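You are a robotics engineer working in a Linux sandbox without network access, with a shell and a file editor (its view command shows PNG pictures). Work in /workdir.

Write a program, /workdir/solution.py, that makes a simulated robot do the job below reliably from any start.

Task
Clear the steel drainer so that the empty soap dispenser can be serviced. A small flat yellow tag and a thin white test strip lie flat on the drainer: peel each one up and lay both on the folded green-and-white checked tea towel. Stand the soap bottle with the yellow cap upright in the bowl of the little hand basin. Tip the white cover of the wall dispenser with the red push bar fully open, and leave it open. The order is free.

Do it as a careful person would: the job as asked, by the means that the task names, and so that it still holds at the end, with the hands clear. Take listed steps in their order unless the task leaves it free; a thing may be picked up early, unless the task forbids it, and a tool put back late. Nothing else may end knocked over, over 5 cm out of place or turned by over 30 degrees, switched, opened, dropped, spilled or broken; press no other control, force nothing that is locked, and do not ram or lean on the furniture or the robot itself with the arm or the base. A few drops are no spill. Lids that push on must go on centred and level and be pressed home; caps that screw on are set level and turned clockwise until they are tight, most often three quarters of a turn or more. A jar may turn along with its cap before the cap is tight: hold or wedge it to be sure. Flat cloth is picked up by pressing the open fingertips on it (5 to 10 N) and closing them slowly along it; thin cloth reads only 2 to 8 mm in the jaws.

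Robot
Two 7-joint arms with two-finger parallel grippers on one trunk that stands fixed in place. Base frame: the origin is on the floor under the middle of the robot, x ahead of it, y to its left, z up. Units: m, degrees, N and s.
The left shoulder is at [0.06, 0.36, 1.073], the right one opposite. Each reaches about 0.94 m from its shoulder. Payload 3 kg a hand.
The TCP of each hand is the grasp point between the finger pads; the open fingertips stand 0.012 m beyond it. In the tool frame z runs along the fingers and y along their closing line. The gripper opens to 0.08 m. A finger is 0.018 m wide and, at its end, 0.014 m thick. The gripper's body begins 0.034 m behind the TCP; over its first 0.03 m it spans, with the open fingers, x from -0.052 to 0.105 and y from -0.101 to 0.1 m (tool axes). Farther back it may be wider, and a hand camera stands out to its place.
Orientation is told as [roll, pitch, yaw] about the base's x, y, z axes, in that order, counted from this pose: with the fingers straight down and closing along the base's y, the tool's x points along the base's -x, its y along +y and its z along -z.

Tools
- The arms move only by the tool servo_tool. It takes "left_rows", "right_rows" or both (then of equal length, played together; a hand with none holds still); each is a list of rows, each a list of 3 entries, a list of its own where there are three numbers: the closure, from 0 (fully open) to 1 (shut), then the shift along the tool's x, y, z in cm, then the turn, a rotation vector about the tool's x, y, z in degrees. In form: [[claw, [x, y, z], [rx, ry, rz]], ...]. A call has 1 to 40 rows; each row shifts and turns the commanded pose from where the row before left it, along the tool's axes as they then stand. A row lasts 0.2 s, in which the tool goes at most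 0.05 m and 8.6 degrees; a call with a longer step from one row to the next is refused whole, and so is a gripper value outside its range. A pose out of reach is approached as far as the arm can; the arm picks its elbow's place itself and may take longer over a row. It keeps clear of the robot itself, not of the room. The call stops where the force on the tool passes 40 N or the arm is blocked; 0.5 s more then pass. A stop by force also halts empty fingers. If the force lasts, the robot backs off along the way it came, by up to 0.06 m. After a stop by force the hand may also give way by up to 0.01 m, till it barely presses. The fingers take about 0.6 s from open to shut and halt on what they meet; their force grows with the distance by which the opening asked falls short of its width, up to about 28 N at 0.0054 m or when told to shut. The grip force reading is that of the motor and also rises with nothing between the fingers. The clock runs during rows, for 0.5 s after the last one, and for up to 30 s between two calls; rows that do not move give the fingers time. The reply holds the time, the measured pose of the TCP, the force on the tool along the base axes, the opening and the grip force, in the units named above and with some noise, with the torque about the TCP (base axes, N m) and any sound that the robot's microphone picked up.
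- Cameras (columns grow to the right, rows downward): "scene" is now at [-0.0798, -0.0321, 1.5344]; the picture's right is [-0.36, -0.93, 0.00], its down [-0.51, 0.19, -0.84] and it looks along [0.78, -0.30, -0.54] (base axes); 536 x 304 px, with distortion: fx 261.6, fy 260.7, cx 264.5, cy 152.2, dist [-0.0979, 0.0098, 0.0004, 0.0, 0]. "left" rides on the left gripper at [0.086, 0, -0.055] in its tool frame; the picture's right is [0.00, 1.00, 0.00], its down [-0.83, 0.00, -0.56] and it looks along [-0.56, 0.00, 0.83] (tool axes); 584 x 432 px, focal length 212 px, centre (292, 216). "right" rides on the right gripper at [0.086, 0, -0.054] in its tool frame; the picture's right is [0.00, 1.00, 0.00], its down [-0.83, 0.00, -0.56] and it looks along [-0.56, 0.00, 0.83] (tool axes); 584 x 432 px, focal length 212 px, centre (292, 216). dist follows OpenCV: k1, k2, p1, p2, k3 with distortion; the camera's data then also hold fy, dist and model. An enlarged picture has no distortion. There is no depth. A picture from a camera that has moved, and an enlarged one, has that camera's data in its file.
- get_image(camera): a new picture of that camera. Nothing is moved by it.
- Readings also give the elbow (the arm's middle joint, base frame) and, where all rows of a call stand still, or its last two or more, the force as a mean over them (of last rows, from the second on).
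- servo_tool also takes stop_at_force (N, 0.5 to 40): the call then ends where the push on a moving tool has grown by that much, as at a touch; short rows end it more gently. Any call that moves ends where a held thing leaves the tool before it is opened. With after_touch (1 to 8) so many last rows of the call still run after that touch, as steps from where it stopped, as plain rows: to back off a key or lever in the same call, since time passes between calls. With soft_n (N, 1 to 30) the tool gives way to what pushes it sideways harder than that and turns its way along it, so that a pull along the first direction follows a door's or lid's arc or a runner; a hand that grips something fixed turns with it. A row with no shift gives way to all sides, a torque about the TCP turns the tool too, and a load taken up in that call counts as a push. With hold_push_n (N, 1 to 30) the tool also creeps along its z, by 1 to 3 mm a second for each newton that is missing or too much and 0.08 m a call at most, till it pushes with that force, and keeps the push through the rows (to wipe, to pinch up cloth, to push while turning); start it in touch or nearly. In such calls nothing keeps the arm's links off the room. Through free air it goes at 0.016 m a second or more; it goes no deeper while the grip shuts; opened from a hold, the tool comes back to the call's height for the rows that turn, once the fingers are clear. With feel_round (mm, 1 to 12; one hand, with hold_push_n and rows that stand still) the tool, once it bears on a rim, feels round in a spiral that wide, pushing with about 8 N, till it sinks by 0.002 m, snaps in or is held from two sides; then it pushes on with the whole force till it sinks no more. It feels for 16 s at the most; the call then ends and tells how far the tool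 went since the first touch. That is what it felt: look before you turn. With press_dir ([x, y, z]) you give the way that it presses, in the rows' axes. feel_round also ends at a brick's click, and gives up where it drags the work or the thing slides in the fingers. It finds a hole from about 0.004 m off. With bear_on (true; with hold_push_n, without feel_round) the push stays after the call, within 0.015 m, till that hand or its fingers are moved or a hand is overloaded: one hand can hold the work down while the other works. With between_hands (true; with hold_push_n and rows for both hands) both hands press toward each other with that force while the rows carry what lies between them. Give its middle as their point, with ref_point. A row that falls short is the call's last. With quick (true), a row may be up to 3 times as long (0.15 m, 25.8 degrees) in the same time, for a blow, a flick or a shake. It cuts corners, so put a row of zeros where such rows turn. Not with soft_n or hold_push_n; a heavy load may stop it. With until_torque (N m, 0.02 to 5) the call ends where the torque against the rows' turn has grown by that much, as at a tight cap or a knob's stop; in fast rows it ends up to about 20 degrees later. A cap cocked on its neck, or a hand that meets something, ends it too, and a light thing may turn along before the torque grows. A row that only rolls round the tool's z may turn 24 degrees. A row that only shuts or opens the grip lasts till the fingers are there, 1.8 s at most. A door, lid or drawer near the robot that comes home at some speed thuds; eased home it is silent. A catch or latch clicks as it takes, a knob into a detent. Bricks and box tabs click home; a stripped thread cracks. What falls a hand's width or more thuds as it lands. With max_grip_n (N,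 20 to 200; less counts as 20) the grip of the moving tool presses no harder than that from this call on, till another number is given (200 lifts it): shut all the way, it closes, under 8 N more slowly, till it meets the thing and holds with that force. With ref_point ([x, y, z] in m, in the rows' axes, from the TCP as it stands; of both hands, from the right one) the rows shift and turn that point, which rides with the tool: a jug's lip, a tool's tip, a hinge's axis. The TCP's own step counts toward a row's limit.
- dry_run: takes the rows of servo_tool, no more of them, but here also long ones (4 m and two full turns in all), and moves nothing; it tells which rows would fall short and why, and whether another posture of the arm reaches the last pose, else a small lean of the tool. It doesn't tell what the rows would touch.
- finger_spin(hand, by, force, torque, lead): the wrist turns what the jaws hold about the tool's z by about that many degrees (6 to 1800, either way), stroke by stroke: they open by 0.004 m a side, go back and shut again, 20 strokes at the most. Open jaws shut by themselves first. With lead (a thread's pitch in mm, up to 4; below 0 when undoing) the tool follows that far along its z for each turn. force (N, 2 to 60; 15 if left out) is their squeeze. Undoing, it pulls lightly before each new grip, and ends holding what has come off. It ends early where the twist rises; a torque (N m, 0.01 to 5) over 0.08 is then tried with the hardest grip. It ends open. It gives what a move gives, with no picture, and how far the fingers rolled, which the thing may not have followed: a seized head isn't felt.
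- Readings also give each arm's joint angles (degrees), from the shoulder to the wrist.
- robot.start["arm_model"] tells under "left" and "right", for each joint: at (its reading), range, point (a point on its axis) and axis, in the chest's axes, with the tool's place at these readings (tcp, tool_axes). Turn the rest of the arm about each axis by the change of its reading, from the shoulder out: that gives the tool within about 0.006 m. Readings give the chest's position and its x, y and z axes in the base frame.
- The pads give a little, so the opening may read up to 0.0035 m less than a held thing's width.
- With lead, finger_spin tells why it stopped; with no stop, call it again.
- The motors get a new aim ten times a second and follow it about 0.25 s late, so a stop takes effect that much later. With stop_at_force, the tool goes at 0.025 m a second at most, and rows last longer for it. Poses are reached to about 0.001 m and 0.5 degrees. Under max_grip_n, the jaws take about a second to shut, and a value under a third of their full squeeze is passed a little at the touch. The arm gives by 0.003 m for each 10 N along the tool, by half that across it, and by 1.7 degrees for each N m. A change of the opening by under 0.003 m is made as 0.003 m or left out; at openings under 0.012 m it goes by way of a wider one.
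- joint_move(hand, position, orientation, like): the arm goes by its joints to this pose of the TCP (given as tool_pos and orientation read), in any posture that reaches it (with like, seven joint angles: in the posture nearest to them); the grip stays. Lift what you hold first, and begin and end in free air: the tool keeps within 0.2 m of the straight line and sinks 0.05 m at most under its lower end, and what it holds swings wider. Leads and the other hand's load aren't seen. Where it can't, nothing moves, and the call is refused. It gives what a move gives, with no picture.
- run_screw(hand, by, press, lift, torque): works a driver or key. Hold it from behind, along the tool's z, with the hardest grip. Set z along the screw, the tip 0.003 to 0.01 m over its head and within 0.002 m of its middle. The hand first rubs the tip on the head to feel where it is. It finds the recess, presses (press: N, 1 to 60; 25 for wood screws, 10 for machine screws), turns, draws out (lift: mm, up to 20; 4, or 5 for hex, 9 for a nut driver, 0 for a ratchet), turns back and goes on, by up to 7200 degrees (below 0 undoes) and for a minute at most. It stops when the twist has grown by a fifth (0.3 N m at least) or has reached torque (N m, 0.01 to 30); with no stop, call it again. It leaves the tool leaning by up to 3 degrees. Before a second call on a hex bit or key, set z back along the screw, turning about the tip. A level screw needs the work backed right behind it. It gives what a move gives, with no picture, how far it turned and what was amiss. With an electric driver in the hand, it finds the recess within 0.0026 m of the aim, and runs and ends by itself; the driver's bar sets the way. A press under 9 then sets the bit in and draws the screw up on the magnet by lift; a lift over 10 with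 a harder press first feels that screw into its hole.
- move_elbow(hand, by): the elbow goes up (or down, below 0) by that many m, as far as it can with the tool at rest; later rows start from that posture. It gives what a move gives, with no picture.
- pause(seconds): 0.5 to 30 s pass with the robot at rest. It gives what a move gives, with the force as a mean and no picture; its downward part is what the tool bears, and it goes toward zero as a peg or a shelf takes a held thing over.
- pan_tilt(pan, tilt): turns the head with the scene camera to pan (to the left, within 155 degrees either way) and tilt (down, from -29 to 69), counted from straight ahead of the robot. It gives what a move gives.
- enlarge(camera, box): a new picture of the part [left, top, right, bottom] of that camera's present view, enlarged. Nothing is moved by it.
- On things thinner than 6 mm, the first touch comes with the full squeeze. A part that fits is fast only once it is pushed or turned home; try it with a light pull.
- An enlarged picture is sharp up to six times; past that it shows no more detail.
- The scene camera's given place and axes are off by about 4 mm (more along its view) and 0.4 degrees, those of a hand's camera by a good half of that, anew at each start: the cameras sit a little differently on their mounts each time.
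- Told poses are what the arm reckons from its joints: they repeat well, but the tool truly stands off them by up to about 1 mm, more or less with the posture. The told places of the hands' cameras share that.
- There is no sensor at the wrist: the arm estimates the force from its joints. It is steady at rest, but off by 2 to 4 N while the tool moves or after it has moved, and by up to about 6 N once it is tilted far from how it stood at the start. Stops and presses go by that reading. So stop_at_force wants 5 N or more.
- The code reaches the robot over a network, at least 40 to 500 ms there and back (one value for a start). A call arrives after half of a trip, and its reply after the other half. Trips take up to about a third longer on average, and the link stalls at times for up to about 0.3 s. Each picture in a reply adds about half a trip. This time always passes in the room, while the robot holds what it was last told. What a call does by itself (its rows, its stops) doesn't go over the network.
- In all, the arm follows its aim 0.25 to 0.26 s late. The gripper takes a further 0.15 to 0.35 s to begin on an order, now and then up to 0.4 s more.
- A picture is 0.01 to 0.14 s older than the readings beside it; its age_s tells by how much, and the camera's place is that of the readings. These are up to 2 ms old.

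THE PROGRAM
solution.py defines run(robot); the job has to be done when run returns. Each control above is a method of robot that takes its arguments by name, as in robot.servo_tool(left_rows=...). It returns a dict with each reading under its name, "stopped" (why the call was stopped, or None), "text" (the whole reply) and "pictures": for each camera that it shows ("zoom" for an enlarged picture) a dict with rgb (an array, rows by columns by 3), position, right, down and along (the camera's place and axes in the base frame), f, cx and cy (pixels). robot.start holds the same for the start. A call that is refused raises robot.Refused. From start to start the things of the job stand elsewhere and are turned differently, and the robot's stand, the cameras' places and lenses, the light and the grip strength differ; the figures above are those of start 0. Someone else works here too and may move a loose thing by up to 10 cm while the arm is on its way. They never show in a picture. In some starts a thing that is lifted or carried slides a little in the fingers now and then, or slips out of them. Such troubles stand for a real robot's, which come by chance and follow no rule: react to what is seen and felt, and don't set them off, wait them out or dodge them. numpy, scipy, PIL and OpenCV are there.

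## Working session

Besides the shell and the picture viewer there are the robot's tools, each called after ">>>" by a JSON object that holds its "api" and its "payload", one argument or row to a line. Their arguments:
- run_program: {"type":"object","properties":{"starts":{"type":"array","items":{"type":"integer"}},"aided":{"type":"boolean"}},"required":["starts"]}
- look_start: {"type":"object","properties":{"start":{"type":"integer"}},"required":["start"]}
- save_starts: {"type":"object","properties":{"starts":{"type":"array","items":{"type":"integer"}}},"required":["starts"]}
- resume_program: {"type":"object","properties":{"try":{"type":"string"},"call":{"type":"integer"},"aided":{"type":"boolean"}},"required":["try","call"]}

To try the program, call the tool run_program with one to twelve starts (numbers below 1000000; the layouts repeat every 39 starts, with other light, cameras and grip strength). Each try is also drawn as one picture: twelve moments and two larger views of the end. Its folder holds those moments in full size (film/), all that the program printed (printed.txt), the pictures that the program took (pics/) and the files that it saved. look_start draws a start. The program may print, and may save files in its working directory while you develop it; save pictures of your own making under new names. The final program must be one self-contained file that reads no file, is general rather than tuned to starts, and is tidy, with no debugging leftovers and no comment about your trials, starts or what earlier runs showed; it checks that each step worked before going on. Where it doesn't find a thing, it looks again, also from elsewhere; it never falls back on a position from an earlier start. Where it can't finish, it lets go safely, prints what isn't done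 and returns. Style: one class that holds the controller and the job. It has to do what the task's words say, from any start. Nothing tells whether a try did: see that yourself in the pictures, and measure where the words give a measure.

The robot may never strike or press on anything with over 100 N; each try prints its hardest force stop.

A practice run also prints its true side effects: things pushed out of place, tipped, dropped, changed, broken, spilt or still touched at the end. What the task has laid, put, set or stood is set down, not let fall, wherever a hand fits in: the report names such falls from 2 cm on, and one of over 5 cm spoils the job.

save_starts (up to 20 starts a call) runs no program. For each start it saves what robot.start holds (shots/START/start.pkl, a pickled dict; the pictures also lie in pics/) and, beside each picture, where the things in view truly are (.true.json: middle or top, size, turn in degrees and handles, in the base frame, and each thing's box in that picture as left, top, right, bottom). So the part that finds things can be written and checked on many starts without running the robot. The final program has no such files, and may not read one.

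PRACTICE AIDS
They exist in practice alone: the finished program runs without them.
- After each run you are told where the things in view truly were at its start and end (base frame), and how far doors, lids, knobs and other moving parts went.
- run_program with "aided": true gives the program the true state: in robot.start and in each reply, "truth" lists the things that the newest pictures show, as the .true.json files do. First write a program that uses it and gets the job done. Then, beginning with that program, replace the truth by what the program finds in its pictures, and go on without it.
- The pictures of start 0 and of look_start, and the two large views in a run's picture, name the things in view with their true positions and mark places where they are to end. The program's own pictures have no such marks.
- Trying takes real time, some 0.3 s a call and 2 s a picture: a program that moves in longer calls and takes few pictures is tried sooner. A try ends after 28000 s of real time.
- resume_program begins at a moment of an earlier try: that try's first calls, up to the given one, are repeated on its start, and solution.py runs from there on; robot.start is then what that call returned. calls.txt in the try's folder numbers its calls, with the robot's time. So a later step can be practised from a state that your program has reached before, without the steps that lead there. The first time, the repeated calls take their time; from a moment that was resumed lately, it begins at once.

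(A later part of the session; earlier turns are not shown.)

```bash
cd /workdir/dev; cat p2_motion.py
```

```text
class Job:
    def __init__(self, robot):
        self.robot = robot
        self.state = robot.start
        self.random = np.random.default_rng(0)
        self.gap = {hand: FULL_GAP for hand in HANDS}
        self.boxes = dict(FURNITURE, bottle=OVER_DRAINER)
        self.rest = {hand: self.joints(hand) for hand in HANDS}
        self.busy = set(HANDS)      # the arms that are not at rest
        self.eye = robot.start["pictures"]["scene"]["position"]
        self.bars_axes = None       # the head's axes when it faces the dispensers
        self.mounts = {camera: np.zeros(3) for camera in ("scene", *HANDS)}     # how far off the cameras sit
        self.things = {}
        self.vouched = set()        # the things whose places a hand's camera has seen
        self.cover = 0.0            # how far the cover is open
        self.cramped = set()        # flat things that the fingers did not get down beside
        self.begun, self.spoilt = None, []      # the pose from which the last step began; those of failed ones
        self.origin, self.axes = np.zeros(3), np.eye(3)     # the room frame in the base frame

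    # ------------------------------------------------------------------ readings

    def call(self, control, **arguments):
        reply = getattr(self.robot, control)(**arguments)
        if "left_tool_pos" in reply:
            self.state = reply
        return reply

    def in_room(self, point):
        return (np.asarray(point) - self.origin) @ self.axes

    def joints(self, hand):
        return np.radians(self.state[hand + "_joint angles"])

    def pose(self, hand):
        R = Rotation.from_euler("xyz", self.state[hand + "_orientation"], degrees=True).as_matrix()
        return self.in_room(self.state[hand + "_tool_pos"]), self.axes.T @ R @ FINGERS_DOWN

    def opening(self, hand):
        return self.state[hand + "_finger_gap"]

    # ------------------------------------------------------------------ kinematics

    @staticmethod
    def side(hand):
        return -1 if hand == "left" else 1

    def shoulder(self, hand):
        return self.in_room(SHOULDER * [1, self.side(hand), 1])

    def links(self, hand, q):
        """Origins and axes of the seven links; the last one's are the tool's."""
        R, axes = self.axes.T, []
        for i in range(7):
            R = R @ (turn(1, q[..., i]) if i % 2 else turn(2, self.side(hand) * q[..., i]))
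            axes.append(R)
        shoulder = np.broadcast_to(self.shoulder(hand), R.shape[:-1])
        elbow = shoulder + axes[2] @ UPPER_ARM
        wrist = elbow + axes[3] @ FOREARM
        tcp = wrist + axes[5] @ WRIST_TO_TCP
        return np.stack([shoulder] * 3 + [elbow, wrist, wrist, tcp], -2), np.stack(axes, -3)

    def postures(self, hand, pose, count=16):
        """Up to so many sets of joint angles that put the tool at this pose."""
        side = self.side(hand)
        q7 = np.arange(Q_MIN[6], Q_MAX[6], np.radians(1.5))
        R6 = pose[1] @ turn(2, -side * q7)
        reach = pose[0] - R6 @ WRIST_TO_TCP - self.shoulder(hand)
        a, b = np.linalg.norm(UPPER_ARM), np.linalg.norm(FOREARM)
        straight = np.arctan2(UPPER_ARM[0], UPPER_ARM[2]) - np.arctan2(FOREARM[0], FOREARM[2])
        with np.errstate(invalid="ignore"):
            q4 = straight + np.arccos(((reach ** 2).sum(-1) - a * a - b * b) / (2 * a * b))
            from4, from6 = turn(1, -q4) @ UPPER_ARM + FOREARM, np.einsum("nij,ni->nj", R6, reach)
            twist = np.arcsin(-from6[:, 1] / from4[:, 0])
        found = []
        for q5 in (twist, wrap(np.pi - twist)):
            q6 = np.arctan2(from4[:, 0] * np.cos(q5), from4[:, 2]) - np.arctan2(from6[:, 0], from6[:, 2])
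            q6 = wrap(q6 - np.pi / 2) + np.pi / 2
            R3 = self.axes @ R6 @ turn(1, -q6) @ turn(2, -q5) @ turn(1, -q4)
            for s in (1, -1):
                q1 = np.arctan2(s * R3[:, 1, 2], s * R3[:, 0, 2])
                q2 = s * np.arccos(np.clip(R3[:, 2, 2], -1, 1))
                q3 = np.arctan2(s * R3[:, 2, 1], -s * R3[:, 2, 0])
                found.append(np.stack([side * q1, q2, side * q3, q4, side * q5, q6, q7], -1))
        q = np.concatenate(found)
        q = q[self.play(q) > np.radians(8)]
        if len(q) > count:
            along = np.cumsum(np.minimum(np.linalg.norm(np.diff(q, axis=0, prepend=q[:1]), axis=1), 0.5))
            q = q[np.unique(np.searchsorted(along, np.linspace(0, along[-1], count)))]
        return q

    @staticmethod
    def play(q):
        """How far the joints are from their ends, and the elbow from being straight."""
        ends = np.minimum(q - Q_MIN, Q_MAX - q).min(-1)
        return np.minimum(ends, q[..., 3] - np.radians(34))

    def follow(self, hand, q, p, R):
        """The joint angles that the servo goes to from q for a nearby pose, and by what it misses."""
        for _ in range(3):
            origins, axes = self.links(hand, q)
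            spin = np.stack([axes[:, i, :, 1] if i % 2 else self.side(hand) * axes[:, i, :, 2]
                             for i in range(7)], 1)
            J = np.concatenate([np.cross(spin, origins[:, 6:] - origins), 0.3 * spin], -1)
            miss = np.concatenate([p - origins[:, 6], 0.15 * np.cross(axes[:, 6], R, axis=1).sum(-1)], -1)
            soft = np.radians(25)
            relief = 0.15 * (np.maximum(Q_MIN + soft - q, 0) - np.maximum(q - Q_MAX + soft, 0))
            rest = miss - np.einsum("nji,nj->ni", J, relief)
            gain = np.linalg.solve(J.transpose(0, 2, 1) @ J + 2e-5 * np.eye(6), rest[..., None])
            q = q + np.clip(relief + (J @ gain)[..., 0], -0.3, 0.3)
        return q, np.linalg.norm(miss, axis=-1)

    def balls(self, hand, q):
        origins, axes = self.links(hand, q)
        link = BALLS[:, 0].astype(int)
        offsets = BALLS[:, 1:4] * [1, self.side(hand), 1]
        return origins[..., link, :] + (axes[..., link, :, :] @ offsets[..., None])[..., 0]

    def clearance(self, hand, q, at_work=False, ignore=()):
        """The least distance of the arm from the furniture and the rest of the robot.

        At work the fingers are meant to touch things, and the other arm stands at rest.
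        """
        count = len(BALLS) - (FINGER_BALLS if at_work else 0)
        centres, radii = self.balls(hand, q)[:, :count].astype(np.float32), BALLS[:count, 4]
        least = np.full(len(q), np.inf)
        for name, box in self.boxes.items():
            if name not in ignore:
                low, high = np.float32(box[0::2]), np.float32(box[1::2])
                out = centres - np.clip(centres, low, high)
                gaps = np.sqrt(np.einsum("nbi,nbi->nb", out, out)) - radii
                least = np.minimum(least, gaps[:, SHOULDER_BALLS:].min(-1))

        def apart(points, sizes, others, other_sizes):
            squares = ((points ** 2).sum(-1)[..., None] + (others ** 2).sum(-1)[..., None, :]
                       - 2 * points @ np.swapaxes(others, -1, -2))
            return (np.sqrt(np.abs(squares)) - sizes[:, None] - other_sizes).min((-1, -2))

        other = HANDS[hand == "left"]
        other_q = self.rest[other] if at_work else self.joints(other)
        body = np.vstack([self.balls(other, other_q), self.in_room(MAST[:, :3]),
                          self.shoulder(other) - 0.17 * UP])
        body_radii = np.concatenate([BALLS[:, 4], MAST[:, 3], [0.08]])
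        own = np.concatenate([centres[:, :UPPER_ARM_BALLS], centres[:, :SHOULDER_BALLS].mean(1, keepdims=True) - 0.15 * UP], 1)
        own_radii = np.append(radii[:UPPER_ARM_BALLS], 0.075)
        wrist = slice(FIRST_WRIST_BALL, None)
        return np.minimum.reduce([least, apart(centres, radii, body, body_radii) - 0.03,
                                  apart(centres[:, wrist], radii[wrist], own, own_radii)])

    # ------------------------------------------------------------------ planning

    def rehearse(self, hand, q, ways, ignore=()):
        """Least clearance and joint play of the arm along ways (lists of poses), one from each q."""
        distinct = {id(way): way for way in ways}
        index = np.array([list(distinct).index(id(way)) for way in ways])
        room, play = self.clearance(hand, q, True, ignore), self.play(q)
        q = q.copy()
        for leg in range(1, len(ways[0])):
            count = max(steps(way[leg - 1], way[leg], 0.035, 0.2) for way in distinct.values())
            poses = [between(way[leg - 1], way[leg], count) for way in distinct.values()]
            p, R = (np.array([pose[k] for pose in poses]) for k in (0, 1))
            for i in range(count):
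                alive = np.flatnonzero((room > 0) & (play > 0))
                if not len(alive):
                    return room, play
                q[alive], miss = self.follow(hand, q[alive], p[index[alive], i], R[index[alive], i])
                room[alive] = np.minimum(room[alive], self.clearance(hand, q[alive], True, ignore))
                play[alive] = np.minimum(play[alive], np.where(miss < 0.001, self.play(q[alive]), -1))
        return room, play

    def choose(self, options, ignore=(), from_here=False):
        """The best of the options (dicts with hand, way and cost) and the posture to begin it in."""
        best, best_cost = None, np.inf
        for option, pose in product(options, self.spoilt):
            option["cost"] += steps(option["way"][0], pose, 0.06, 0.2) == 1
        options = sorted(options, key=lambda option: option["cost"])
        options = [option for option in options if self.within_reach(option["hand"], option["way"])]
        for first in range(0, len(options), 24):
            if options[first]["cost"] > best_cost - 0.15:
                break
            for hand in HANDS:
                pairs = [(option, q) for option in options[first:first + 24] if option["hand"] == hand
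                         for q in ([self.joints(hand)] if from_here else self.postures(hand, option["way"][0]))]
                if not pairs:
                    continue
                q = np.array([pair[1] for pair in pairs])
                room, play = self.rehearse(hand, q, [pair[0]["way"] for pair in pairs], ignore)
                cost = (np.array([pair[0]["cost"] for pair in pairs])
                        + 4 * np.clip(1 - room / 0.03, 0, 1) ** 2 + 0.5 * np.clip(1 - room / 0.08, 0, 1)
                        + 3 * np.clip(1 - play / np.radians(24), 0, 1) ** 2
                        + 2 * np.clip(-np.radians(35) - q[:, 1], 0, None)
                        + 0.08 * np.linalg.norm(q - self.joints(hand), axis=1))
                cost[(room < 0.004) | (play < np.radians(5))] = np.inf
                k = np.argmin(cost)
                if cost[k] < best_cost:
                    best, best_cost = dict(pairs[k][0], q=q[k], room=room[k], play=play[k]), cost[k]
        return best

    def within_reach(self, hand, way):
        for p, R in way:
            flange = p - WRIST_TO_TCP[2] * R[:, 2] - self.shoulder(hand)
            along = flange @ R[:, 2]
            across = np.sqrt(max(flange @ flange - along ** 2, 0)) + WRIST_TO_TCP[0]
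            if np.hypot(along, across) > 0.716:
                return False
        return True

    def route(self, hand, goal):
        """Postures that lead clear of everything from the present one to the goal."""
        start = self.joints(hand)
        ends = np.array([start, goal])
        end_room = self.clearance(hand, ends)

        def free(a, b):
            q = a + np.linspace(0, 1, 2 + int(np.abs(b - a).max() / 0.04))[:, None] * (b - a)
            near = end_room - 0.003 + 0.08 * np.linalg.norm(q[:, None] - ends, axis=-1)
            return (self.clearance(hand, q) >= np.minimum(near.min(-1), 0.045)).all()

        def trace(tree, k):
            return [] if k is None else trace(tree, tree[k][1]) + [tree[k][0]]

        def extend(tree, target):
            k = int(np.argmin([np.linalg.norm(node[0] - target) for node in tree]))
            while True:
                distance = np.linalg.norm(target - tree[k][0])
                q = tree[k][0] + (target - tree[k][0]) * min(1, 0.6 / max(distance, 1e-9))
                if not free(tree[k][0], q):
                    return k, False
                tree.append((q, k))
                k = len(tree) - 1
                if distance <= 0.6:
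                    return k, True

        trees, path = ([(start, None)], [(goal, None)]), [start, goal] if free(start, goal) else None
        for attempt in range(1500):
            if path:
                break
            grown, other = trees[attempt % 2], trees[1 - attempt % 2]
            target = start + self.random.random() * (goal - start) + self.random.normal(0, 0.3 + attempt / 300, 7)
            k, _ = extend(grown, np.clip(target, Q_MIN + [0.3, 1.0, 0.3, 0.7, 0.3, 0.3, 0.3], Q_MAX - 0.3))
            m, joined = extend(other, grown[k][0])
            if joined:
                path = trace(grown, k) + trace(other, m)[-2::-1]
                path = path[::-1] if attempt % 2 else path
        if not path:
            raise Trouble(f"no free way for the {hand} arm")
        short, i = [start], 0
        while i < len(path) - 1:
            i = next((j for j in range(len(path) - 1, i + 1, -1) if free(path[i], path[j])), i + 1)
            short.append(path[i])
        return short

    # ------------------------------------------------------------------ moving

    def travel(self, hand, goal):
        """Goes by the joints to a posture, in legs so short that the arm keeps to the planned way."""
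        for longest in np.radians([26, 18, 12, 12]):
            path, stops = self.route(hand, goal), []
            for a, b in zip(path, path[1:]):
                q = np.linspace(a, b, 200)
                elbow, wrist, tool = -np.diff(self.links(hand, q)[0][:, (3, 4, 6), 2], axis=0).T
                sag = np.maximum(elbow, wrist) - np.maximum(tool, 0)
                legs = np.cumsum(np.maximum(np.abs(q[1] - q[0]).max(), sag / SAG) / longest)
                stops += list(q[1:][np.searchsorted(legs, np.linspace(0, legs[-1], 2 + int(legs[-1]))[1:])])
            if all(self.leg(hand, q) for q in stops):
                return
        raise Trouble(f"the {hand} arm does not reach the planned posture")

    def leg(self, hand, q):
        origins, axes = self.links(hand, q)
        R = self.axes @ axes[6] @ FINGERS_DOWN
        yaw = np.arctan2(R[1, 0], R[0, 0])
        R = turn(2, -yaw) @ R
        angles = np.degrees([np.arctan2(-R[1, 2], R[1, 1]), np.arctan2(-R[2, 0], R[0, 0]), yaw])
        try:
            reply = self.call("joint_move", hand=hand, position=(self.origin + self.axes @ origins[6]).tolist(),
                              orientation=angles.tolist(), like=np.degrees(q).tolist())
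        except self.robot.Refused:
            return False
        if reply["stopped"]:
            raise Trouble(f"the {hand} arm was stopped: {reply['stopped']}")
        return np.linalg.norm(self.links(hand, self.joints(hand))[0] - origins, axis=1).max() < 0.035

    def servo(self, hand, way, length=0.03, angle=0.1, **options):
        """Moves the tool through the poses in straight lines; tells why it was stopped, if it was."""
        claw = float(np.clip(1 - self.gap[hand] / FULL_GAP, 0, 1))
        rows, last = [], self.pose(hand)
        for pose in way:
            for p, R in zip(*between(last, pose, steps(last, pose, length, angle))):
                swing = Rotation.from_matrix(last[1].T @ R).as_rotvec(degrees=True)
                rows.append([claw, (100 * (p - last[0]) @ last[1]).tolist(), swing.tolist()])
                last = p, R
        for first in range(0, len(rows), 40):
            stopped = self.call("servo_tool", **{hand + "_rows": rows[first:first + 40]}, **options)["stopped"]
            if stopped:
                return stopped
        return None

    def glide(self, hand, way, length=0.03, angle=0.1):
        """Moves the tool through free air and checks that it got there."""
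        stopped = self.servo(hand, way, length, angle)
        if stopped or steps(self.pose(hand), way[-1], 0.006, 0.06) > 1:
            raise Trouble(f"the {hand} hand fell short ({stopped or 'out of reach'})")

    def set_gap(self, hand, gap, **options):
        self.gap[hand] = gap
        claw = float(np.clip(1 - gap / FULL_GAP, 0, 1))
        self.call("servo_tool", **{hand + "_rows": [[claw, [0, 0, 0], [0, 0, 0]]] * 2}, **options)
```

```bash
cd /workdir/dev; cat p3_see.py
```

```text
    # ------------------------------------------------------------------ taking pictures

    def view(self, picture, camera, carrier):
        """A picture with its camera's true place, and the axes of what carries it, in the room frame."""
        axes = np.array([picture[axis] for axis in ("right", "down", "along")]).T
        return dict(picture, position=self.in_room(picture["position"]) + carrier @ self.mounts[camera],
                    axes=self.axes.T @ axes, carrier=carrier, free=np.ones(picture["rgb"].shape[:2], np.uint8))

    def snap(self, hand):
        """A picture of a hand's camera, with the gripper marked as in the way."""
        picture = self.call("get_image", camera=hand)["pictures"][hand]
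        p, R = self.pose(hand)
        view = self.view(picture, hand, R)
        finger = FINGER + [0, self.opening(hand) / 2, 0]
        for part in (finger, finger * [1, -1, 1], PALM):
            corners = np.clip(project(view, p + part @ R.T), -3000, 3000).astype(np.int32)
            cv2.fillConvexPoly(view["free"], cv2.convexHull(corners), 0)
        return view

    def head_view(self, pan, tilt, towards=None):
        """Turns the head and takes a picture, enlarged to the given lines of sight (in the base frame)."""
        scene, tilt = self.robot.start["pictures"]["scene"], np.clip(tilt, *np.radians([-29, 69]))
        self.call("pan_tilt", pan=float(np.degrees(pan)), tilt=float(np.degrees(tilt)))
        head, size = turn(2, pan) @ turn(1, tilt), scene["rgb"].shape[1::-1]
        box = [(0, 0), size]
        if towards is not None:
            ahead, left, up = (towards @ head).T
            flat = np.stack([-left, -up], -1) / ahead[:, None]
            flat *= 1 + scene.get("dist", [0])[0] * np.minimum((flat ** 2).sum(-1, keepdims=True), 1.5)
            pixels = scene["f"] * flat + [scene["cx"], scene["cy"]]
            box = np.clip([pixels.min(0) - 8, pixels.max(0) + 8], 0, size)
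        picture = self.call("enlarge", camera="scene", box=np.ravel(box).astype(int).tolist())["pictures"]["zoom"]
        self.eye = picture["position"]
        return self.view(picture, "scene", self.axes.T @ head)

    def gaze(self, points):
        """An enlarged picture of the points, with the head turned to them."""
        towards = unit((np.asarray(points) - self.in_room(self.eye)) @ self.axes.T)
        middle = unit(towards.mean(0))
        return self.head_view(np.arctan2(middle[1], middle[0]), -np.arcsin(middle[2]), towards)

    def blocked(self, hand, q, points):
        """Whether the arm, in each of these postures, stands between the head and each of the points."""
        eye = self.in_room(self.eye)
        centres = self.balls(hand, q) - eye
        along = np.clip(centres @ unit(points - eye).T, 0, None)
        beside = np.sqrt(np.abs((centres ** 2).sum(-1)[..., None] - along ** 2)) - BALLS[:, 4, None]
        return beside.min(-2) < 0.025

    # ------------------------------------------------------------------ the room and the cover

    def calibrate_hands(self):
        for hand in HANDS:
            view = self.view(self.robot.start["pictures"][hand], hand, self.pose(hand)[1])
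            error, fit = mount_error(view, self.pose(hand))
            if fit > 0.6:
                self.mounts[hand] = error

    def find_room(self):
        """Fits the room frame to the dispensers' push bars and to the straight edges round them."""
        along = self.robot.start["pictures"]["scene"]["along"]
        for aside, tilt in product(np.radians([0, -45, 45, -90, 90]), np.radians([30, 10])):
            view = self.head_view(np.arctan2(along[1], along[0]) + aside, tilt)
            pair = bar_pair(view)
            if pair:
                break
        else:
            raise Trouble("the dispensers are nowhere to be seen")
        self.origin, yaw = pair
        self.axes = turn(2, yaw + squareness(dict(view, axes=turn(2, -yaw) @ view["axes"]))[2])
        view = self.gaze(list(product([-0.1], (-0.26, 0.08), (1.13, 1.23))))
        shift = displacement(view, [("red", BAR), ("blue", BAR + TO_BLUE_BAR)])
        self.bars_axes = view["carrier"]
        if shift is not None:
            self.origin = self.origin + self.axes[:, :2] @ shift[:2]
            self.mounts["scene"] = -shift[2] * UP @ self.bars_axes

    def check_room(self):
        """Has a hand look at the red bar, for the head's camera is not exact enough."""
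        options = []
        for hand, yaw, lean, distance in product(HANDS, np.radians([0, -20, 20, -40, 40]), np.radians([25, 35, 45]), (0.24, 0.3)):
            R = downward(yaw, lean)
            camera = BAR.mean(0) - distance * downward(yaw, lean + CAMERA_LEAN)[:, 2]
            options.append(dict(hand=hand, way=[(camera - R @ CAMERA, R)], cost=abs(yaw) + lean + 5 * distance, gap=FULL_GAP))
        self.refine_room(self.take_up(self.choose(options), "look at the dispenser"))

    def read_cover(self, view):
        """Takes the cover's opening from where a picture shows its bar, if it does."""
        angles = np.radians(np.arange(0, 95, 0.5))
        fits = [(np.abs(misfit(view, red_bar(angle), patch)).mean() / np.ptp(patch, axis=0).max(), angle)
                for patch in patches(view, "red") for angle in angles]
        miss, angle = min(fits, default=(1, 0))
        if miss < 0.12:
            self.cover = angle if angle > np.radians(4) else 0.0

    def refine_room(self, hand):
        """Shifts the room frame to where a hand's camera sees the red bar from close by."""
        view = self.snap(hand)
        if "cover" in self.boxes:
            self.read_cover(view)
            return
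        shift = displacement(view, [("red", BAR)])
        if shift is None:
            raise Trouble("the hand does not see the red bar")
        shift[2] = 0
        self.origin = self.origin + self.axes @ shift
        self.mounts["scene"] = self.mounts["scene"] + shift @ self.bars_axes

    # ------------------------------------------------------------------ the loose things

    def may_be(self, view, name, thing):
        """Whether the thing can rest where it seems to be."""
        pixel = project(view, thing.at + LOOKS[name].height * UP)
        x0, x1, y0, y1 = BASIN if thing.at[2] < DRAINER_Z - 0.05 else DRAINER
        if not ((0 < pixel).all() and (pixel < view["rgb"].shape[1::-1]).all()
                and x0 - 0.02 < thing.at[0] < x1 + 0.02 and y0 - 0.02 < thing.at[1] < y1 + 0.05):
            return False
        if name not in FLAT:
            return True
        sight = thing.at - view["position"]
        crossing = view["position"] + sight * (TOWEL_Z - view["position"][2]) / sight[2]
        over_towel = "towel" in self.things and outside(crossing, self.things["towel"], *SIZES["towel"][:2]) < 0.003
        return over_towel == (thing.at[2] > DRAINER_Z + 0.005)

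    def sightings(self, view, name, around, radius):
        """The places near a point where a picture may show a thing, with their scores, best first."""
        levels = {"towel": [DRAINER_Z], "bottle": [DRAINER_Z, BASIN_FLOOR[2]]}.get(name, [DRAINER_Z])
        if name in FLAT and "towel" in self.things and np.linalg.norm((self.things["towel"].at - around)[:2]) < 1.5 * radius + 0.11:
            levels = [DRAINER_Z, TOWEL_Z]
        return sorted(((score, thing) for level in levels
                       for score, thing in candidates(view, name, np.append(around[:2], level), radius)
                       if self.may_be(view, name, thing)), key=lambda sighting: -sighting[0])

    def recognise(self, view, name, around, radius):
        """The score and the exact place of a thing near a point, or None; the known place is preferred."""
        known = self.things.get(name)

        def expected(thing):
            return known is not None and np.linalg.norm(thing.at - known.at) < 0.016

        best = max(((score, thing) for score, thing in self.sightings(view, name, around, radius)
                    if score > max(LOOKS[name].sure - 0.15 * expected(thing), HIDDEN + 0.05)),
                   key=lambda sighting: sighting[0] + 0.08 * expected(sighting[1]), default=None)
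        if best is None:
            return None
        thing = sharpen(view, name, best[1])
        if known is not None:
            thing = Thing(thing.at, known.yaw + wrap(thing.yaw - known.yaw, np.radians(min(LOOKS[name].period, 180))))
        return best[0], thing

    def refind(self, view, name):
        """Finds a known thing again in a picture of a hand's camera, and what lies on it."""
        known = self.things[name]
        found = self.recognise(view, name, known.at, 0.13)
        self.vouched.discard(name)
        if found is None:
            del self.things[name]
            raise Trouble(f"the hand does not see the {name} where it was")
        riders = [flat for flat in FLAT if name == "towel" and self.on_towel(flat)]
        self.things[name] = thing = found[1]
        self.vouched.add(name)
        for flat in riders:
            at, yaw = self.things[flat]
            self.things[flat] = Thing(carried((at, np.eye(3)), known, thing)[0], yaw + thing.yaw - known.yaw)
            found = self.recognise(view, flat, self.things[flat].at, 0.04)
            self.vouched.discard(flat)
            if found:
                self.things[flat] = found[1]
                self.vouched.add(flat)
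        return thing

    def inspect(self, name, at):
        """Looks closely with the head for a thing at a place."""
        reach = SIZES[name][0] / 2 + 0.045
        view = self.gaze(outline(Thing(at + LOOKS[name].height * UP, 0.0), 2 * reach, 2 * reach))
        return self.recognise(view, name, at, 0.06)

    def scan(self, name, overview):
        """Looks closely at the likeliest places of a thing in a picture of the whole drainer."""
        tiles = product(np.linspace(*DRAINER[:2], 7)[1::2], np.linspace(*DRAINER[2:], 7)[1::2], [DRAINER_Z])
        hints = [hint for tile in tiles for hint in self.sightings(overview, name, np.array(tile), 0.125)]
        places = []
        for score, thing in sorted(hints, key=lambda hint: -hint[0]):
            if score > 0.25 and len(places) < 4 and all(np.linalg.norm(thing.at - place) > 0.04 for place in places):
                places.append(thing.at)
        if name == "bottle":
            places += [BASIN_FLOOR + [0, y, 0] for y in (-0.05, 0.05)]
        best = None
        for place in places:
            found = self.inspect(name, place)
            if found and (best is None or found[0] > best[0]):
                best = found
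            if best and best[0] > min(LOOKS[name].sure + 0.2, 0.9):
                break
        return best

    def survey(self):
        """Looks with the head how everything stands; what it does not make out stays as a hand saw it."""
        overview = None
        for name in SIZES:
            known = self.things.get(name)
            found = known and self.inspect(name, known.at)
            if not found and not (known and name in self.vouched):
                self.things.pop(name, None)
                overview = overview or self.gaze(list(product(DRAINER[:2], DRAINER[2:], (DRAINER_Z, 1.06))))
                found = self.scan(name, overview)
            if found:
                self.things[name] = found[1]
        self.boxes.pop("bottle", None)
        if "bottle" in self.undone():
            self.boxes["bottle"] = OVER_DRAINER
        if "cover" in self.boxes:
            self.read_cover(self.gaze(np.vstack([red_bar(angle) for angle in np.radians([-5, 45, 95])])))

    def search(self, name):
        """Looks for a thing with a hand's camera, from over one part of the drainer after another."""
        places = np.array(list(product(np.linspace(*DRAINER[:2], 5)[1::2], np.linspace(*DRAINER[2:], 5)[1::2], [DRAINER_Z])))
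        if name == "bottle":
            places = np.vstack([places, BASIN_FLOOR])
        in_sight = ~np.any([self.blocked(hand, self.joints(hand), places) for hand in HANDS], 0)
        for place in places[np.argsort(in_sight, kind="stable")]:
            options = []
            for hand, yaw, lean in product(HANDS, np.radians(range(0, 360, 30)), np.radians([0, 20])):
                pose = raised((np.append(place[:2], DRAINER_Z) - 0.05 * heading(yaw), downward(yaw, lean)), 0, 0.24)
                options.append(dict(hand=hand, way=[pose], cost=lean, gap=FULL_GAP))
            plan = self.choose(options)
            if plan:
                view = self.snap(self.take_up(plan, f"look for the {name}"))
                found = [self.recognise(view, name, place + [x, y, 0], 0.11) for x, y in product((-0.1, 0.1), repeat=2)]
                if any(found):
                    self.things[name] = max(filter(None, found), key=lambda sighting: sighting[0])[1]
                    self.vouched.add(name)
                    return
        raise Trouble(f"the {name} is nowhere to be seen")
```

```bash
cd /workdir/dev; cat p4_job.py p5_run.py
```

```text
    # ------------------------------------------------------------------ resting and taking up work

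    def choose_rests(self):
        """Finds postures in which the arms leave the work free and in the head's sight."""
        work = np.array([*product(np.linspace(*DRAINER[:2], 5), np.linspace(*DRAINER[2:], 5), [DRAINER_Z]),
                         *product(BASIN[:2], BASIN[2:], [DRAINER_Z]),
                         *[self.hook(angle) for angle in np.linspace(0, FULLY_OPEN, 4)]])
        q = np.radians([(swing, tilt, 0, bend, 0, min(180 - tilt - bend, 140), -30)
                        for swing, tilt, bend in product(range(-135, 16, 15), range(-60, 31, 15), range(60, 141, 15))])
        for hand in HANDS:
            apart = np.linalg.norm(self.balls(hand, q)[:, FIRST_WRIST_BALL:, None, :2] - work[:, :2], axis=-1).min((1, 2))
            cost = (self.blocked(hand, q, work).sum(-1) + 100 * np.clip(0.08 - self.clearance(hand, q), 0, None)
                    + 10 * np.clip(0.2 - apart, 0, None) + 0.6 * np.linalg.norm(q - np.radians(READY), axis=1)
                    + 2 * np.clip(-np.radians(35) - q[:, 1], 0, None))
            self.rest[hand] = q[np.argmin(cost)]

    def park(self, hand):
        if hand in self.busy:
            self.travel(hand, self.rest[hand])
            self.busy.remove(hand)

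    def take_up(self, plan, what):
        """Brings the hand of a plan to the beginning of its way."""
        if plan is None:
            raise Trouble(f"neither arm can {what}")
        hand, self.begun = plan["hand"], plan["way"][0]
        self.park(HANDS[hand == "left"])
        self.busy.add(hand)
        self.travel(hand, plan["q"])
        self.set_gap(hand, plan["gap"])
        return hand

    def approach(self, name, planner):
        """Brings a hand close over a thing, till its camera twice finds it in one place; gives the plan."""
        for _ in range(4):
            plan = planner()
            hand = self.take_up(plan, STEPS[name])
            planned, last = self.things[name], None
            for _ in range(4):
                seen = self.refind(self.snap(hand), name)
                grasp = carried(plan["way"][1], planned, seen)
                if steps(grasp, plan["way"][1], 0.03, 0.25) > 1:
                    break
                if last is not None and steps(grasp, last, 0.006, 0.07) == 1:
                    self.glide(hand, [raised(grasp, 0.022)], 0.02)
                    return dict(plan, way=[grasp, raised(grasp, CARRY), *plan["way"][3:]])
                self.glide(hand, [raised(grasp, 0.045)], 0.02)
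                last = grasp
            self.glide(hand, plan["way"][:1])
            self.refind(self.snap(hand), name)
        raise Trouble(f"the {name} does not stay in place")

    def touch_down(self, hand, pose):
        """Lowers the tool gently to a touch; gives its height over the pose then, or None."""
        for height, step in ((0.005, 0.003), (-0.008, 0.0015)):
            if self.servo(hand, [raised(pose, height)], step, stop_at_force=5):
                return self.pose(hand)[0][2] - pose[0][2]
        return None

    def holds(self, hand, width):
        return self.gap[hand] == 0 and -0.005 < self.opening(hand) - width < 0.004

    def carry(self, hand, name, width, way):
        self.servo(hand, way, 0.02, 0.08)
        if not self.holds(hand, width):
            raise Trouble(f"the {name} is not in the fingers")
        if steps(self.pose(hand), way[-1], 0.008, 0.06) > 1:
            raise Trouble(f"the {hand} hand fell short with the {name}")

    def let_go(self, hand):
        """Sets down whatever the hand holds, and draws the hand out of the work."""
        self.call("pause", seconds=1)
        if self.gap[hand] == 0 and self.opening(hand) > 0.004:
            self.servo(hand, [raised(self.pose(hand), -0.2)], 0.005, stop_at_force=5)
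            self.set_gap(hand, min(self.opening(hand) + 0.014, FULL_GAP))
        p, R = self.pose(hand)
        if R[0, 2] > 0.8 and p[0] > -0.3 and abs(p[1]) < 0.05:
            self.servo(hand, [(np.append(-0.33 if "cover" in self.boxes else min(p[0], -0.22), p[1:]), R)], 0.01)
        elif p[2] < 1.08:
            self.servo(hand, [raised((p, R), 1.08 - p[2])], 0.02)

    # ------------------------------------------------------------------ the bottle

    def plan_bottle(self):
        bottle, options = self.things["bottle"], []
        level = bottle.at[2] + CARRY
        stops = [np.array([x, y, level]) for x, y in BASIN_APPROACH if bottle.at[1] > y]
        for hand, yaw, lean, swing, aside in product(HANDS, np.radians(range(0, 360, 20)), LEANS,
                                                     np.radians([0, -35, -70, 35]), (-0.025, -0.055, 0.005)):
            height = SIZES["bottle"][2] - CAP_HEIGHT + tips_below(lean)
            grasp = bottle.at + height * UP, downward(yaw, lean)
            spot = Thing(BASIN_FLOOR + [0, aside, 0], bottle.yaw + swing)
            place = carried(grasp, bottle, spot)
            way = [raised(grasp, 0.06, 0.03), grasp, raised(grasp, CARRY),
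                   *[(stop + height * UP, place[1]) for stop in stops], raised(place, level - BASIN_FLOOR[2]), place]
            cost = abs(lean) + 0.2 * abs(swing + 0.4) + 8 * abs(aside + 0.025)
            options.append(dict(hand=hand, way=way, cost=cost, gap=0.07, spot=spot))
        return self.choose(options, ["bottle"])

    def move_bottle(self):
        plan = self.approach("bottle", self.plan_bottle)
        hand, (grasp, *over, place) = plan["hand"], plan["way"]
        if self.servo(hand, [grasp], 0.005, stop_at_force=8):
            raise Trouble("the fingers met something over the bottle")
        self.set_gap(hand, 0)
        del self.things["bottle"]
        self.carry(hand, "bottle", CAP_WIDTH, over[:1])
        self.carry(hand, "bottle", CAP_WIDTH, [*over[1:], raised(place, 0.03)])
        height = self.touch_down(hand, place)
        if height is None or height > 0.016:
            raise Trouble("the bottle did not meet the floor of the basin")
        self.set_gap(hand, 0.06)
        self.glide(hand, [over[-1]])
        view, self.things["bottle"] = self.snap(hand), plan["spot"]
        self.glide(hand, [over[-2]])
        self.refind(view, "bottle")

    # ------------------------------------------------------------------ the tag and the strip

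    def on_towel(self, name):
        if name not in self.things or "towel" not in self.things:
            return False
        thing = self.things[name]
        over = outside(outline(thing, *SIZES[name][:2]), self.things["towel"], *SIZES["towel"][:2])
        return over.max() < 0.025 and over.mean() < -0.015

    def room_for(self, points, name):
        """How far points on the drainer are from its rims and from the other things on it."""
        x, y = points[..., 0], points[..., 1]
        room = np.minimum.reduce([x - DRAINER[0], DRAINER[1] - x, y - DRAINER[2], DRAINER[3] - y])
        for other, thing in self.things.items():
            if other != name and not (other == "towel" and self.things[name].at[2] > TOWEL_Z - 0.005):
                room = np.minimum(room, outside(points, thing, *SIZES[other][:2]))
        return room.min(-1)

    def pinches(self, name, thing):
        """The best places along a flat thing for the fingers: shift, room round the fingers, cost."""
        length, width, _ = SIZES[name]
        shifts = np.array([0, -0.15, 0.15, -0.3, 0.3]) * length
        places = Thing(thing.at + shifts[:, None] * heading(thing.yaw), thing.yaw)
        room = self.room_for(fingerprints(places, width + 0.016), name)
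        cost = 15 * np.abs(shifts) + 100 * np.clip(0.012 - room, 0, None)
        return [(shifts[k], room[k], cost[k]) for k in np.argsort(cost)[:3] if room[k] > 0]

    def spots(self, name, hand, shift):
        """Places on the towel for a flat thing that is held so far along it, with their costs."""
        towel, (length, width, _) = self.things["towel"], SIZES[name]
        other = "strip" if name == "tag" else "tag"
        along, across = np.array(list(product(np.linspace(-0.03, 0.03, 7), np.linspace(-0.048, 0.048, 25)))).T
        for yaw in towel.yaw + np.radians(range(0, 360, 15)):
            at = towel.at + SIZES["towel"][2] * UP + np.stack([along, across, 0 * along], -1) @ turn(2, yaw).T
            held = at + shift * heading(yaw)
            edge = outline(Thing(at, yaw), length, width)
            over = outside(edge, towel, *SIZES["towel"][:2]).max(-1)
            cost = (50 * np.clip(over + (0.014 if name == "tag" else 0.004), 0, None) + 3 * np.hypot(along, across)
                    + 4 * np.clip(np.linalg.norm(held - self.shoulder(hand), axis=-1) - 0.75, 0, None))
            cost[over > (-0.004 if name == "tag" else 0.012)] = np.inf
            if self.on_towel(other):
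                points = np.concatenate([edge, fingerprints(Thing(held, yaw), width + 0.01)], -2)
                apart = outside(points, self.things[other], *SIZES[other][:2]).min(-1)
                cost += np.where(apart > 0.004, 60 * np.clip(0.012 - apart, 0, None), np.inf)
            else:
                cost += 80 * np.clip(0.016 + width / 2 - np.abs(across), 0, None)
            for half in (across < 0, across >= 0):
                k = np.argmin(np.where(half, cost, np.inf))
                if half[k] and cost[k] < np.inf:
                    yield Thing(at[k], yaw), cost[k]

    def ways_to_towel(self, grasp, thing, spots):
        """The ways on from a lifted flat thing to spots on the towel, each with its spot and cost."""
        for spot, cost in spots:
            place = carried(grasp, thing, spot)
            way = [raised(place, DRAINER_Z + CARRY - TOWEL_Z), place, raised(place, 0.04, 0.06)]
            yield way, spot, cost + 0.15 * abs(wrap(spot.yaw - thing.yaw))

    def plan_flat(self, name):
        thing, options = self.things[name], []
        for hand, (shift, _, pinch_cost) in product(HANDS, self.pinches(name, thing)):
            spots = list(self.spots(name, hand, shift))
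            for flip, lean in product((0, np.pi), LEANS):
                grasp = thing.at + shift * heading(thing.yaw) + tips_below(lean) * UP, downward(thing.yaw + flip, lean)
                start = [raised(grasp, 0.07, 0.03), grasp, raised(grasp, CARRY)]
                options += [dict(hand=hand, way=start + way, cost=cost + pinch_cost + abs(lean), shift=shift,
                                 gap=SIZES[name][1] + 0.016) for way, _, cost in self.ways_to_towel(grasp, thing, spots)]
        return self.choose(options)

    def move_flat(self, name):
        if name in self.cramped or not self.pinches(name, self.things[name]):
            self.slide(name)
        plan = self.approach(name, lambda: self.plan_flat(name))
        hand, (grasp, lifted, *onward), width = plan["hand"], plan["way"], SIZES[name][1]
        height = self.touch_down(hand, grasp)
        if height is None or height > 0.005:
            self.cramped.add(name)
            raise Trouble(f"the fingers did not get down beside the {name}")
        self.set_gap(hand, 0)
        thing = self.things.pop(name)
        self.carry(hand, name, width, [lifted])
        for _ in range(4):
            self.carry(hand, name, width, onward[:1])
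            planned = self.things["towel"]
            towel = self.refind(self.snap(hand), "towel")
            spots = self.spots(name, hand, plan["shift"])
            best = self.choose([dict(hand=hand, way=[self.pose(hand), *way], spot=spot,
                                     cost=cost + steps(way[0], onward[0], 0.01, 0.1) / 20)
                                for way, spot, cost in self.ways_to_towel(grasp, thing, spots)], from_here=True)
            if best is None:
                raise Trouble(f"the {hand} hand cannot bring the {name} to the towel")
            onward = best["way"][1:]
            if np.linalg.norm(towel.at - planned.at) < 0.025:
                break
        self.carry(hand, name, width, onward[:1])
        height = self.touch_down(hand, onward[1])
        if height is None:
            raise Trouble(f"the {name} did not meet the towel")
        self.set_gap(hand, width + 0.01)
        self.servo(hand, [raised(self.pose(hand), 0.02), onward[2]], 0.02)
        self.things[name] = best["spot"]
        self.refind(self.snap(hand), "towel")

    def slide(self, name):
        """Draws a flat thing, under the shut fingertips, to where there is room to pinch it."""
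        def plan():
            thing, options = self.things[name], []
            for angle in np.radians(range(0, 360, 30)):
                way_out = 0.035 * heading(angle)
                end = Thing(thing.at + way_out, thing.yaw)
                room = min(self.room_for(fingerprints(end, SIZES[name][1] + 0.016), name),
                           self.room_for(outline(end, *SIZES[name][:2]), name))
                for hand, flip, lean in product(HANDS, np.radians([0, 90, 180, 270]), LEANS[:3]):
                    press = thing.at + (SIZES[name][2] + tips_below(lean)) * UP, downward(thing.yaw + flip, lean)
                    drawn = press[0] + way_out, press[1]
                    way = [raised(press, 0.07, 0.03), press, press, drawn, raised(drawn, 0.07, 0.03)]
                    options.append(dict(hand=hand, way=way, cost=60 * (0.04 - min(room, 0.04)) + abs(lean), gap=0))
            return self.choose(options)

        self.cramped.discard(name)
        best = self.approach(name, plan)
        hand, (press, _, drawn, clear) = best["hand"], best["way"]
        if self.touch_down(hand, press) is None:
            raise Trouble(f"the fingers did not meet the {name}")
        p, R = self.pose(hand)
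        self.servo(hand, [(np.append(drawn[0][:2], p[2]), R)], 0.004, hold_push_n=6)
        self.glide(hand, [raised(self.pose(hand), 0.02), clear])
        self.refind(self.snap(hand), name)

    # ------------------------------------------------------------------ the cover

    @staticmethod
    def hook(angle):
        """Where the TCP of level fingers is that bear the cover by its bar, at this opening."""
        return HINGE + turn(1, angle) @ (BAR_EDGE - HINGE) - [0.004 * np.sin(angle), 0, FINGER_HALF_WIDTH]

    def cover_way(self, R, count):
        under = self.hook(self.cover) - (0.014 + 0.02 * np.sin(self.cover)) * UP
        arc = [self.hook(angle) for angle in np.linspace(self.cover, FULLY_OPEN, count)]
        return [(p, R) for p in (under - [0.13, 0, 0], under, *arc, arc[-1] - [0.09, 0, 0])]

    def plan_cover(self):
        options = []
        for hand, yaw, rise, roll in product(HANDS, np.radians([0, -12, 12, -24, 24]), np.radians([0, 8]),
                                             np.radians([0, -15, 15])):
            R = downward(yaw, np.pi / 2 + rise) @ turn(2, np.pi + roll)
            options.append(dict(hand=hand, way=self.cover_way(R, 4), cost=2 * (abs(yaw) + rise + abs(roll)), gap=0))
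        return self.choose(options, ["soap dispenser", "cover"])

    def open_cover(self):
        plan = self.plan_cover()
        hand = self.take_up(plan, STEPS["cover"])
        self.refine_room(hand)
        before, under, *arc, _ = self.cover_way(plan["way"][0][1], 18)
        self.glide(hand, [before, raised(under, 0, 0.05)])
        if self.servo(hand, [under], 0.005, stop_at_force=8):
            raise Trouble("the fingers met something under the cover")
        self.boxes["cover"] = OPEN_COVER
        if self.servo(hand, arc[:-1], 0.008):
            raise Trouble("the cover is stuck")
        self.servo(hand, [arc[-1], (self.hook(FULLY_OPEN + 0.05), arc[-1][1])], 0.002, stop_at_force=6)
        p, R = self.pose(hand)
        self.servo(hand, [(p - [0.025, 0, 0.001], R)], 0.003)
        self.glide(hand, [(p - [0.09, 0, 0], R)], 0.02)
        self.read_cover(self.snap(hand))

    # ------------------------------------------------------------------ the job

    def work(self, name):
        missing = {name, "towel"} - set(self.things) if name in ("tag", "strip") else {name} - set(self.things)
        for lost in sorted(missing - {"cover"}):
            self.search(lost)
        if name not in self.undone():
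            return
        if name == "bottle":
            self.move_bottle()
        elif name == "cover":
            self.open_cover()
        else:
            self.move_flat(name)

    def undone(self):
        bottle = self.things.get("bottle")
        done = {"bottle": bottle is not None and bottle.at[2] < BASIN_FLOOR[2] + 0.01,
                "tag": self.on_towel("tag"), "strip": self.on_towel("strip"),
                "cover": self.cover > FULLY_OPEN - np.radians(5)}
        return [name for name in STEPS if not done[name]]

    def attempt(self, step, *arguments):
        """Tries a step; after trouble it frees the hands, so that the step can be tried again."""
        self.begun = None
        try:
            step(*arguments)
            return True
        except (Trouble, self.robot.Refused) as trouble:
            print(f"Trouble: {trouble}.")
            self.spoilt += [self.begun] if self.begun else []
            for hand in self.busy:
                self.let_go(hand)
            return False

    def run(self):
        tries = Counter()
        try:
            self.calibrate_hands()
            self.find_room()
            self.choose_rests()
            any(self.attempt(self.check_room) for _ in range(2))
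            while True:
                for hand in HANDS:
                    self.attempt(self.park, hand)
                self.survey()
                due = [name for name in self.undone() if tries[name] < TRIES]
                if not due:
                    break
                tries[due[0]] += 1
                self.attempt(self.work, due[0])
        except (Trouble, self.robot.Refused) as trouble:
            print(f"Giving up: {trouble}.")
        for name in self.undone():
            print(f"Not done: {STEPS[name]}.")
        if not self.undone():
            print("The job is done.")


def run(robot):
    Job(robot).run()
```

```bash
cd /workdir/dev; cat logged.py
```

```text
import time, pickle, traceback
np.set_printoptions(precision=4, suppress=True, linewidth=200)
NAMES=dict(tag='plastic code tag',strip='sanitiser test stick',towel='folded tea towel',bottle='hand soap refill')
LOG=open('log.txt','w')
def log(*a): print(*a,file=LOG,flush=True)
_print=print
class Dev(Job):
    def __init__(self, robot):
        super().__init__(robot); self.th={}; self.note(robot.start); self.data=[]; self.kind='start'; self.flags=[]
    def note(self,d):
        for t in d.get('truth') or []: self.th[t['name']]=t
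    def flag(self,s): self.flags.append(s); log('FLAG',s)
    def call(self,control,**a):
        try: d=super().call(control,**a)
        except self.robot.Refused as e:
            self.flag('refused %s %s'%(control,str(e)[:80])); raise
        self.note(d)
        h=a.get('hand') or ('left' if 'left_rows' in a else 'right' if 'right_rows' in a else None)
        if h and control!='dry_run':
            ex=[l for l in d['text'].split('\n') if not l.startswith(('left_','right_','t:','chest','head','right joints allow','left joints allow'))]
            ex=[e for e in ex if not e.startswith('stops so far')]; ex=[e[:60]+'..' if 'changed by as much' in e else e for e in ex]
            dq=''; clr=self.clearance(h,self.joints(h)[None],True)[0]
            if 'like' in a:
                de=np.linalg.norm(self.links(h,self.joints(h))[0]-self.links(h,np.radians(a['like']))[0],axis=1).max()
                dq=' dq %.0f de %.3f'%(np.abs(np.array(a['like'])-d[h+'_joint angles']).max(),de)
                if de>0.035: dq+=' like %s'%np.round(a['like']).astype(int).tolist(); self.flag('leg off %.0f cm clr %.3f'%(100*de,clr))
            log('  t%.1f'%d['t'],control[:5],h[0],self.pose(h)[0],'q',np.round(d[h+'_joint angles']).astype(int).tolist(),'F',np.round(np.array(d[h+'_force'])@self.axes,1),'g',d[h+'_finger_gap'],d[h+'_finger_force'],'clr %.3f'%clr+dq,*ex)
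        if control in('get_image','enlarge'):
            for cam,pic in (d.get('pictures') or {}).items():
                p=dict(pic); p['rgb']=cv2.imencode('.png',np.ascontiguousarray(pic['rgb']))[1]
                self.data.append(dict(kind=self.kind,cam=cam,pic=p,truth=dict(self.th),seen=[t['name'] for t in d.get('truth') or []],state={k:v for k,v in self.state.items() if k not in('pictures','truth')},gap=dict(self.gap),
                    origin=self.origin,axes=self.axes,mounts=dict(self.mounts),things={k:tuple(v) for k,v in self.things.items()}))
        return d
    def view(self,picture,camera,carrier):
        if self.data: self.data[-1]['carrier']=carrier
        return super().view(picture,camera,carrier)
    def true(self,name):
        t=self.th.get(NAMES[name])
        if t is None: return None
        p=self.in_room(t['centre']); p[2]=t['foot_top_z'][0]; yaw=np.radians(t['yaw'])-np.arctan2(self.axes[1,0],self.axes[0,0])
        if name=='towel': p=p-0.008*heading(yaw+np.pi/2)
        return Thing(p,yaw)
    def err(self,name,thing):
        t=self.true(name)
        if t is None: return ''
        return 'err %s %.0f'%(np.round(1000*(thing.at-t.at)).astype(int),0 if name=='bottle' else np.degrees(wrap(thing.yaw-t.yaw,np.radians(min(180,LOOKS[name].period)))))
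    def room_err(self):
        c=self.th.get('hand soap dispenser cover')
        if not c: return ''
        a=unit(c['axis'])@self.axes
        return 'room err %s yaw %.2f'%(np.round(-1000*self.in_room(c['pivot'])[:2],1),np.degrees(np.arctan2(a[0],a[1])))
    def find_room(self):
        self.kind='room'; super().find_room(); log('ROOM',self.room_err(),{k:np.round(1000*v,1) for k,v in self.mounts.items()}); self.room=self.room_err()
    def refine_room(self,hand):
        self.kind='refine'; super().refine_room(hand); log('REFINED',self.room_err()); self.room+=' -> '+self.room_err()[9:].split('yaw')[0]
    def read_cover(self,view):
        super().read_cover(view); log('COVER #%d %.1f true'%(len(self.data)-1,np.degrees(self.cover)),self.th.get('hand soap dispenser cover',{}).get('now'))
    def recognise(self,view,name,around,radius):
        self.data[-1].setdefault('asked',[]).append((name,around,radius))
        r=super().recognise(view,name,around,radius)
        log('    see #%d'%(len(self.data)-1),self.data[-1]['cam'],name,'NONE' if r is None else '%.2f %s %.0f %s'%(r[0],r[1].at.round(3),np.degrees(r[1].yaw),self.err(name,r[1])),'all',self.last)
        t=self.true(name)
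        if r is not None and t is not None and np.linalg.norm(r[1].at-t.at)>0.02: self.flag('false %s %.2f #%d'%(name,r[0],len(self.data)-1))
        return r
    def sightings(self,view,name,around,radius):
        r=super().sightings(view,name,around,radius); self.last=[round(float(s),2) for s,_ in r[:3]]; return r
    def touch_down(self,hand,pose):
        r=super().touch_down(hand,pose); log('TOUCH',r); return r
    def choose(self,options,*a,**k):
        t0=time.time(); r=super().choose(options,*a,**k)
        log('PLAN',None if r is None else '%s cost %.2f room %.3f play %.0f'%(r['hand'],r['cost'],r['room'],np.degrees(r['play'])),'%.1fs'%(time.time()-t0)); return r
    def survey(self):
        self.kind='survey'; t0=time.time(); super().survey()
        log('SURVEY',{n:(t.at.round(3).tolist(),round(np.degrees(t.yaw)),self.err(n,t)) for n,t in self.things.items()},np.degrees(self.cover),self.vouched,'real %.0f'%(time.time()-t0))
    def search(self,name):
        self.flag('search '+name); self.kind='search'; super().search(name)
    def slide(self,name):
        self.flag('slide '+name); super().slide(name)
    def work(self,name):
        t0=time.time(); log('=== WORK',name); self.kind=name
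        try: super().work(name)
        except Trouble as e: log('TROUBLE',e); raise
        finally: log('=== END',name,'real %.0f'%(time.time()-t0),{n:self.th.get(NAMES[n],{}).get('tilt') for n in NAMES})
def run(robot):
    j=Dev(robot); j.room=''
    try: j.run()
    finally:
        pickle.dump(j.data,open('data.pkl','wb')); print(j.room,'|',j.flags)
```

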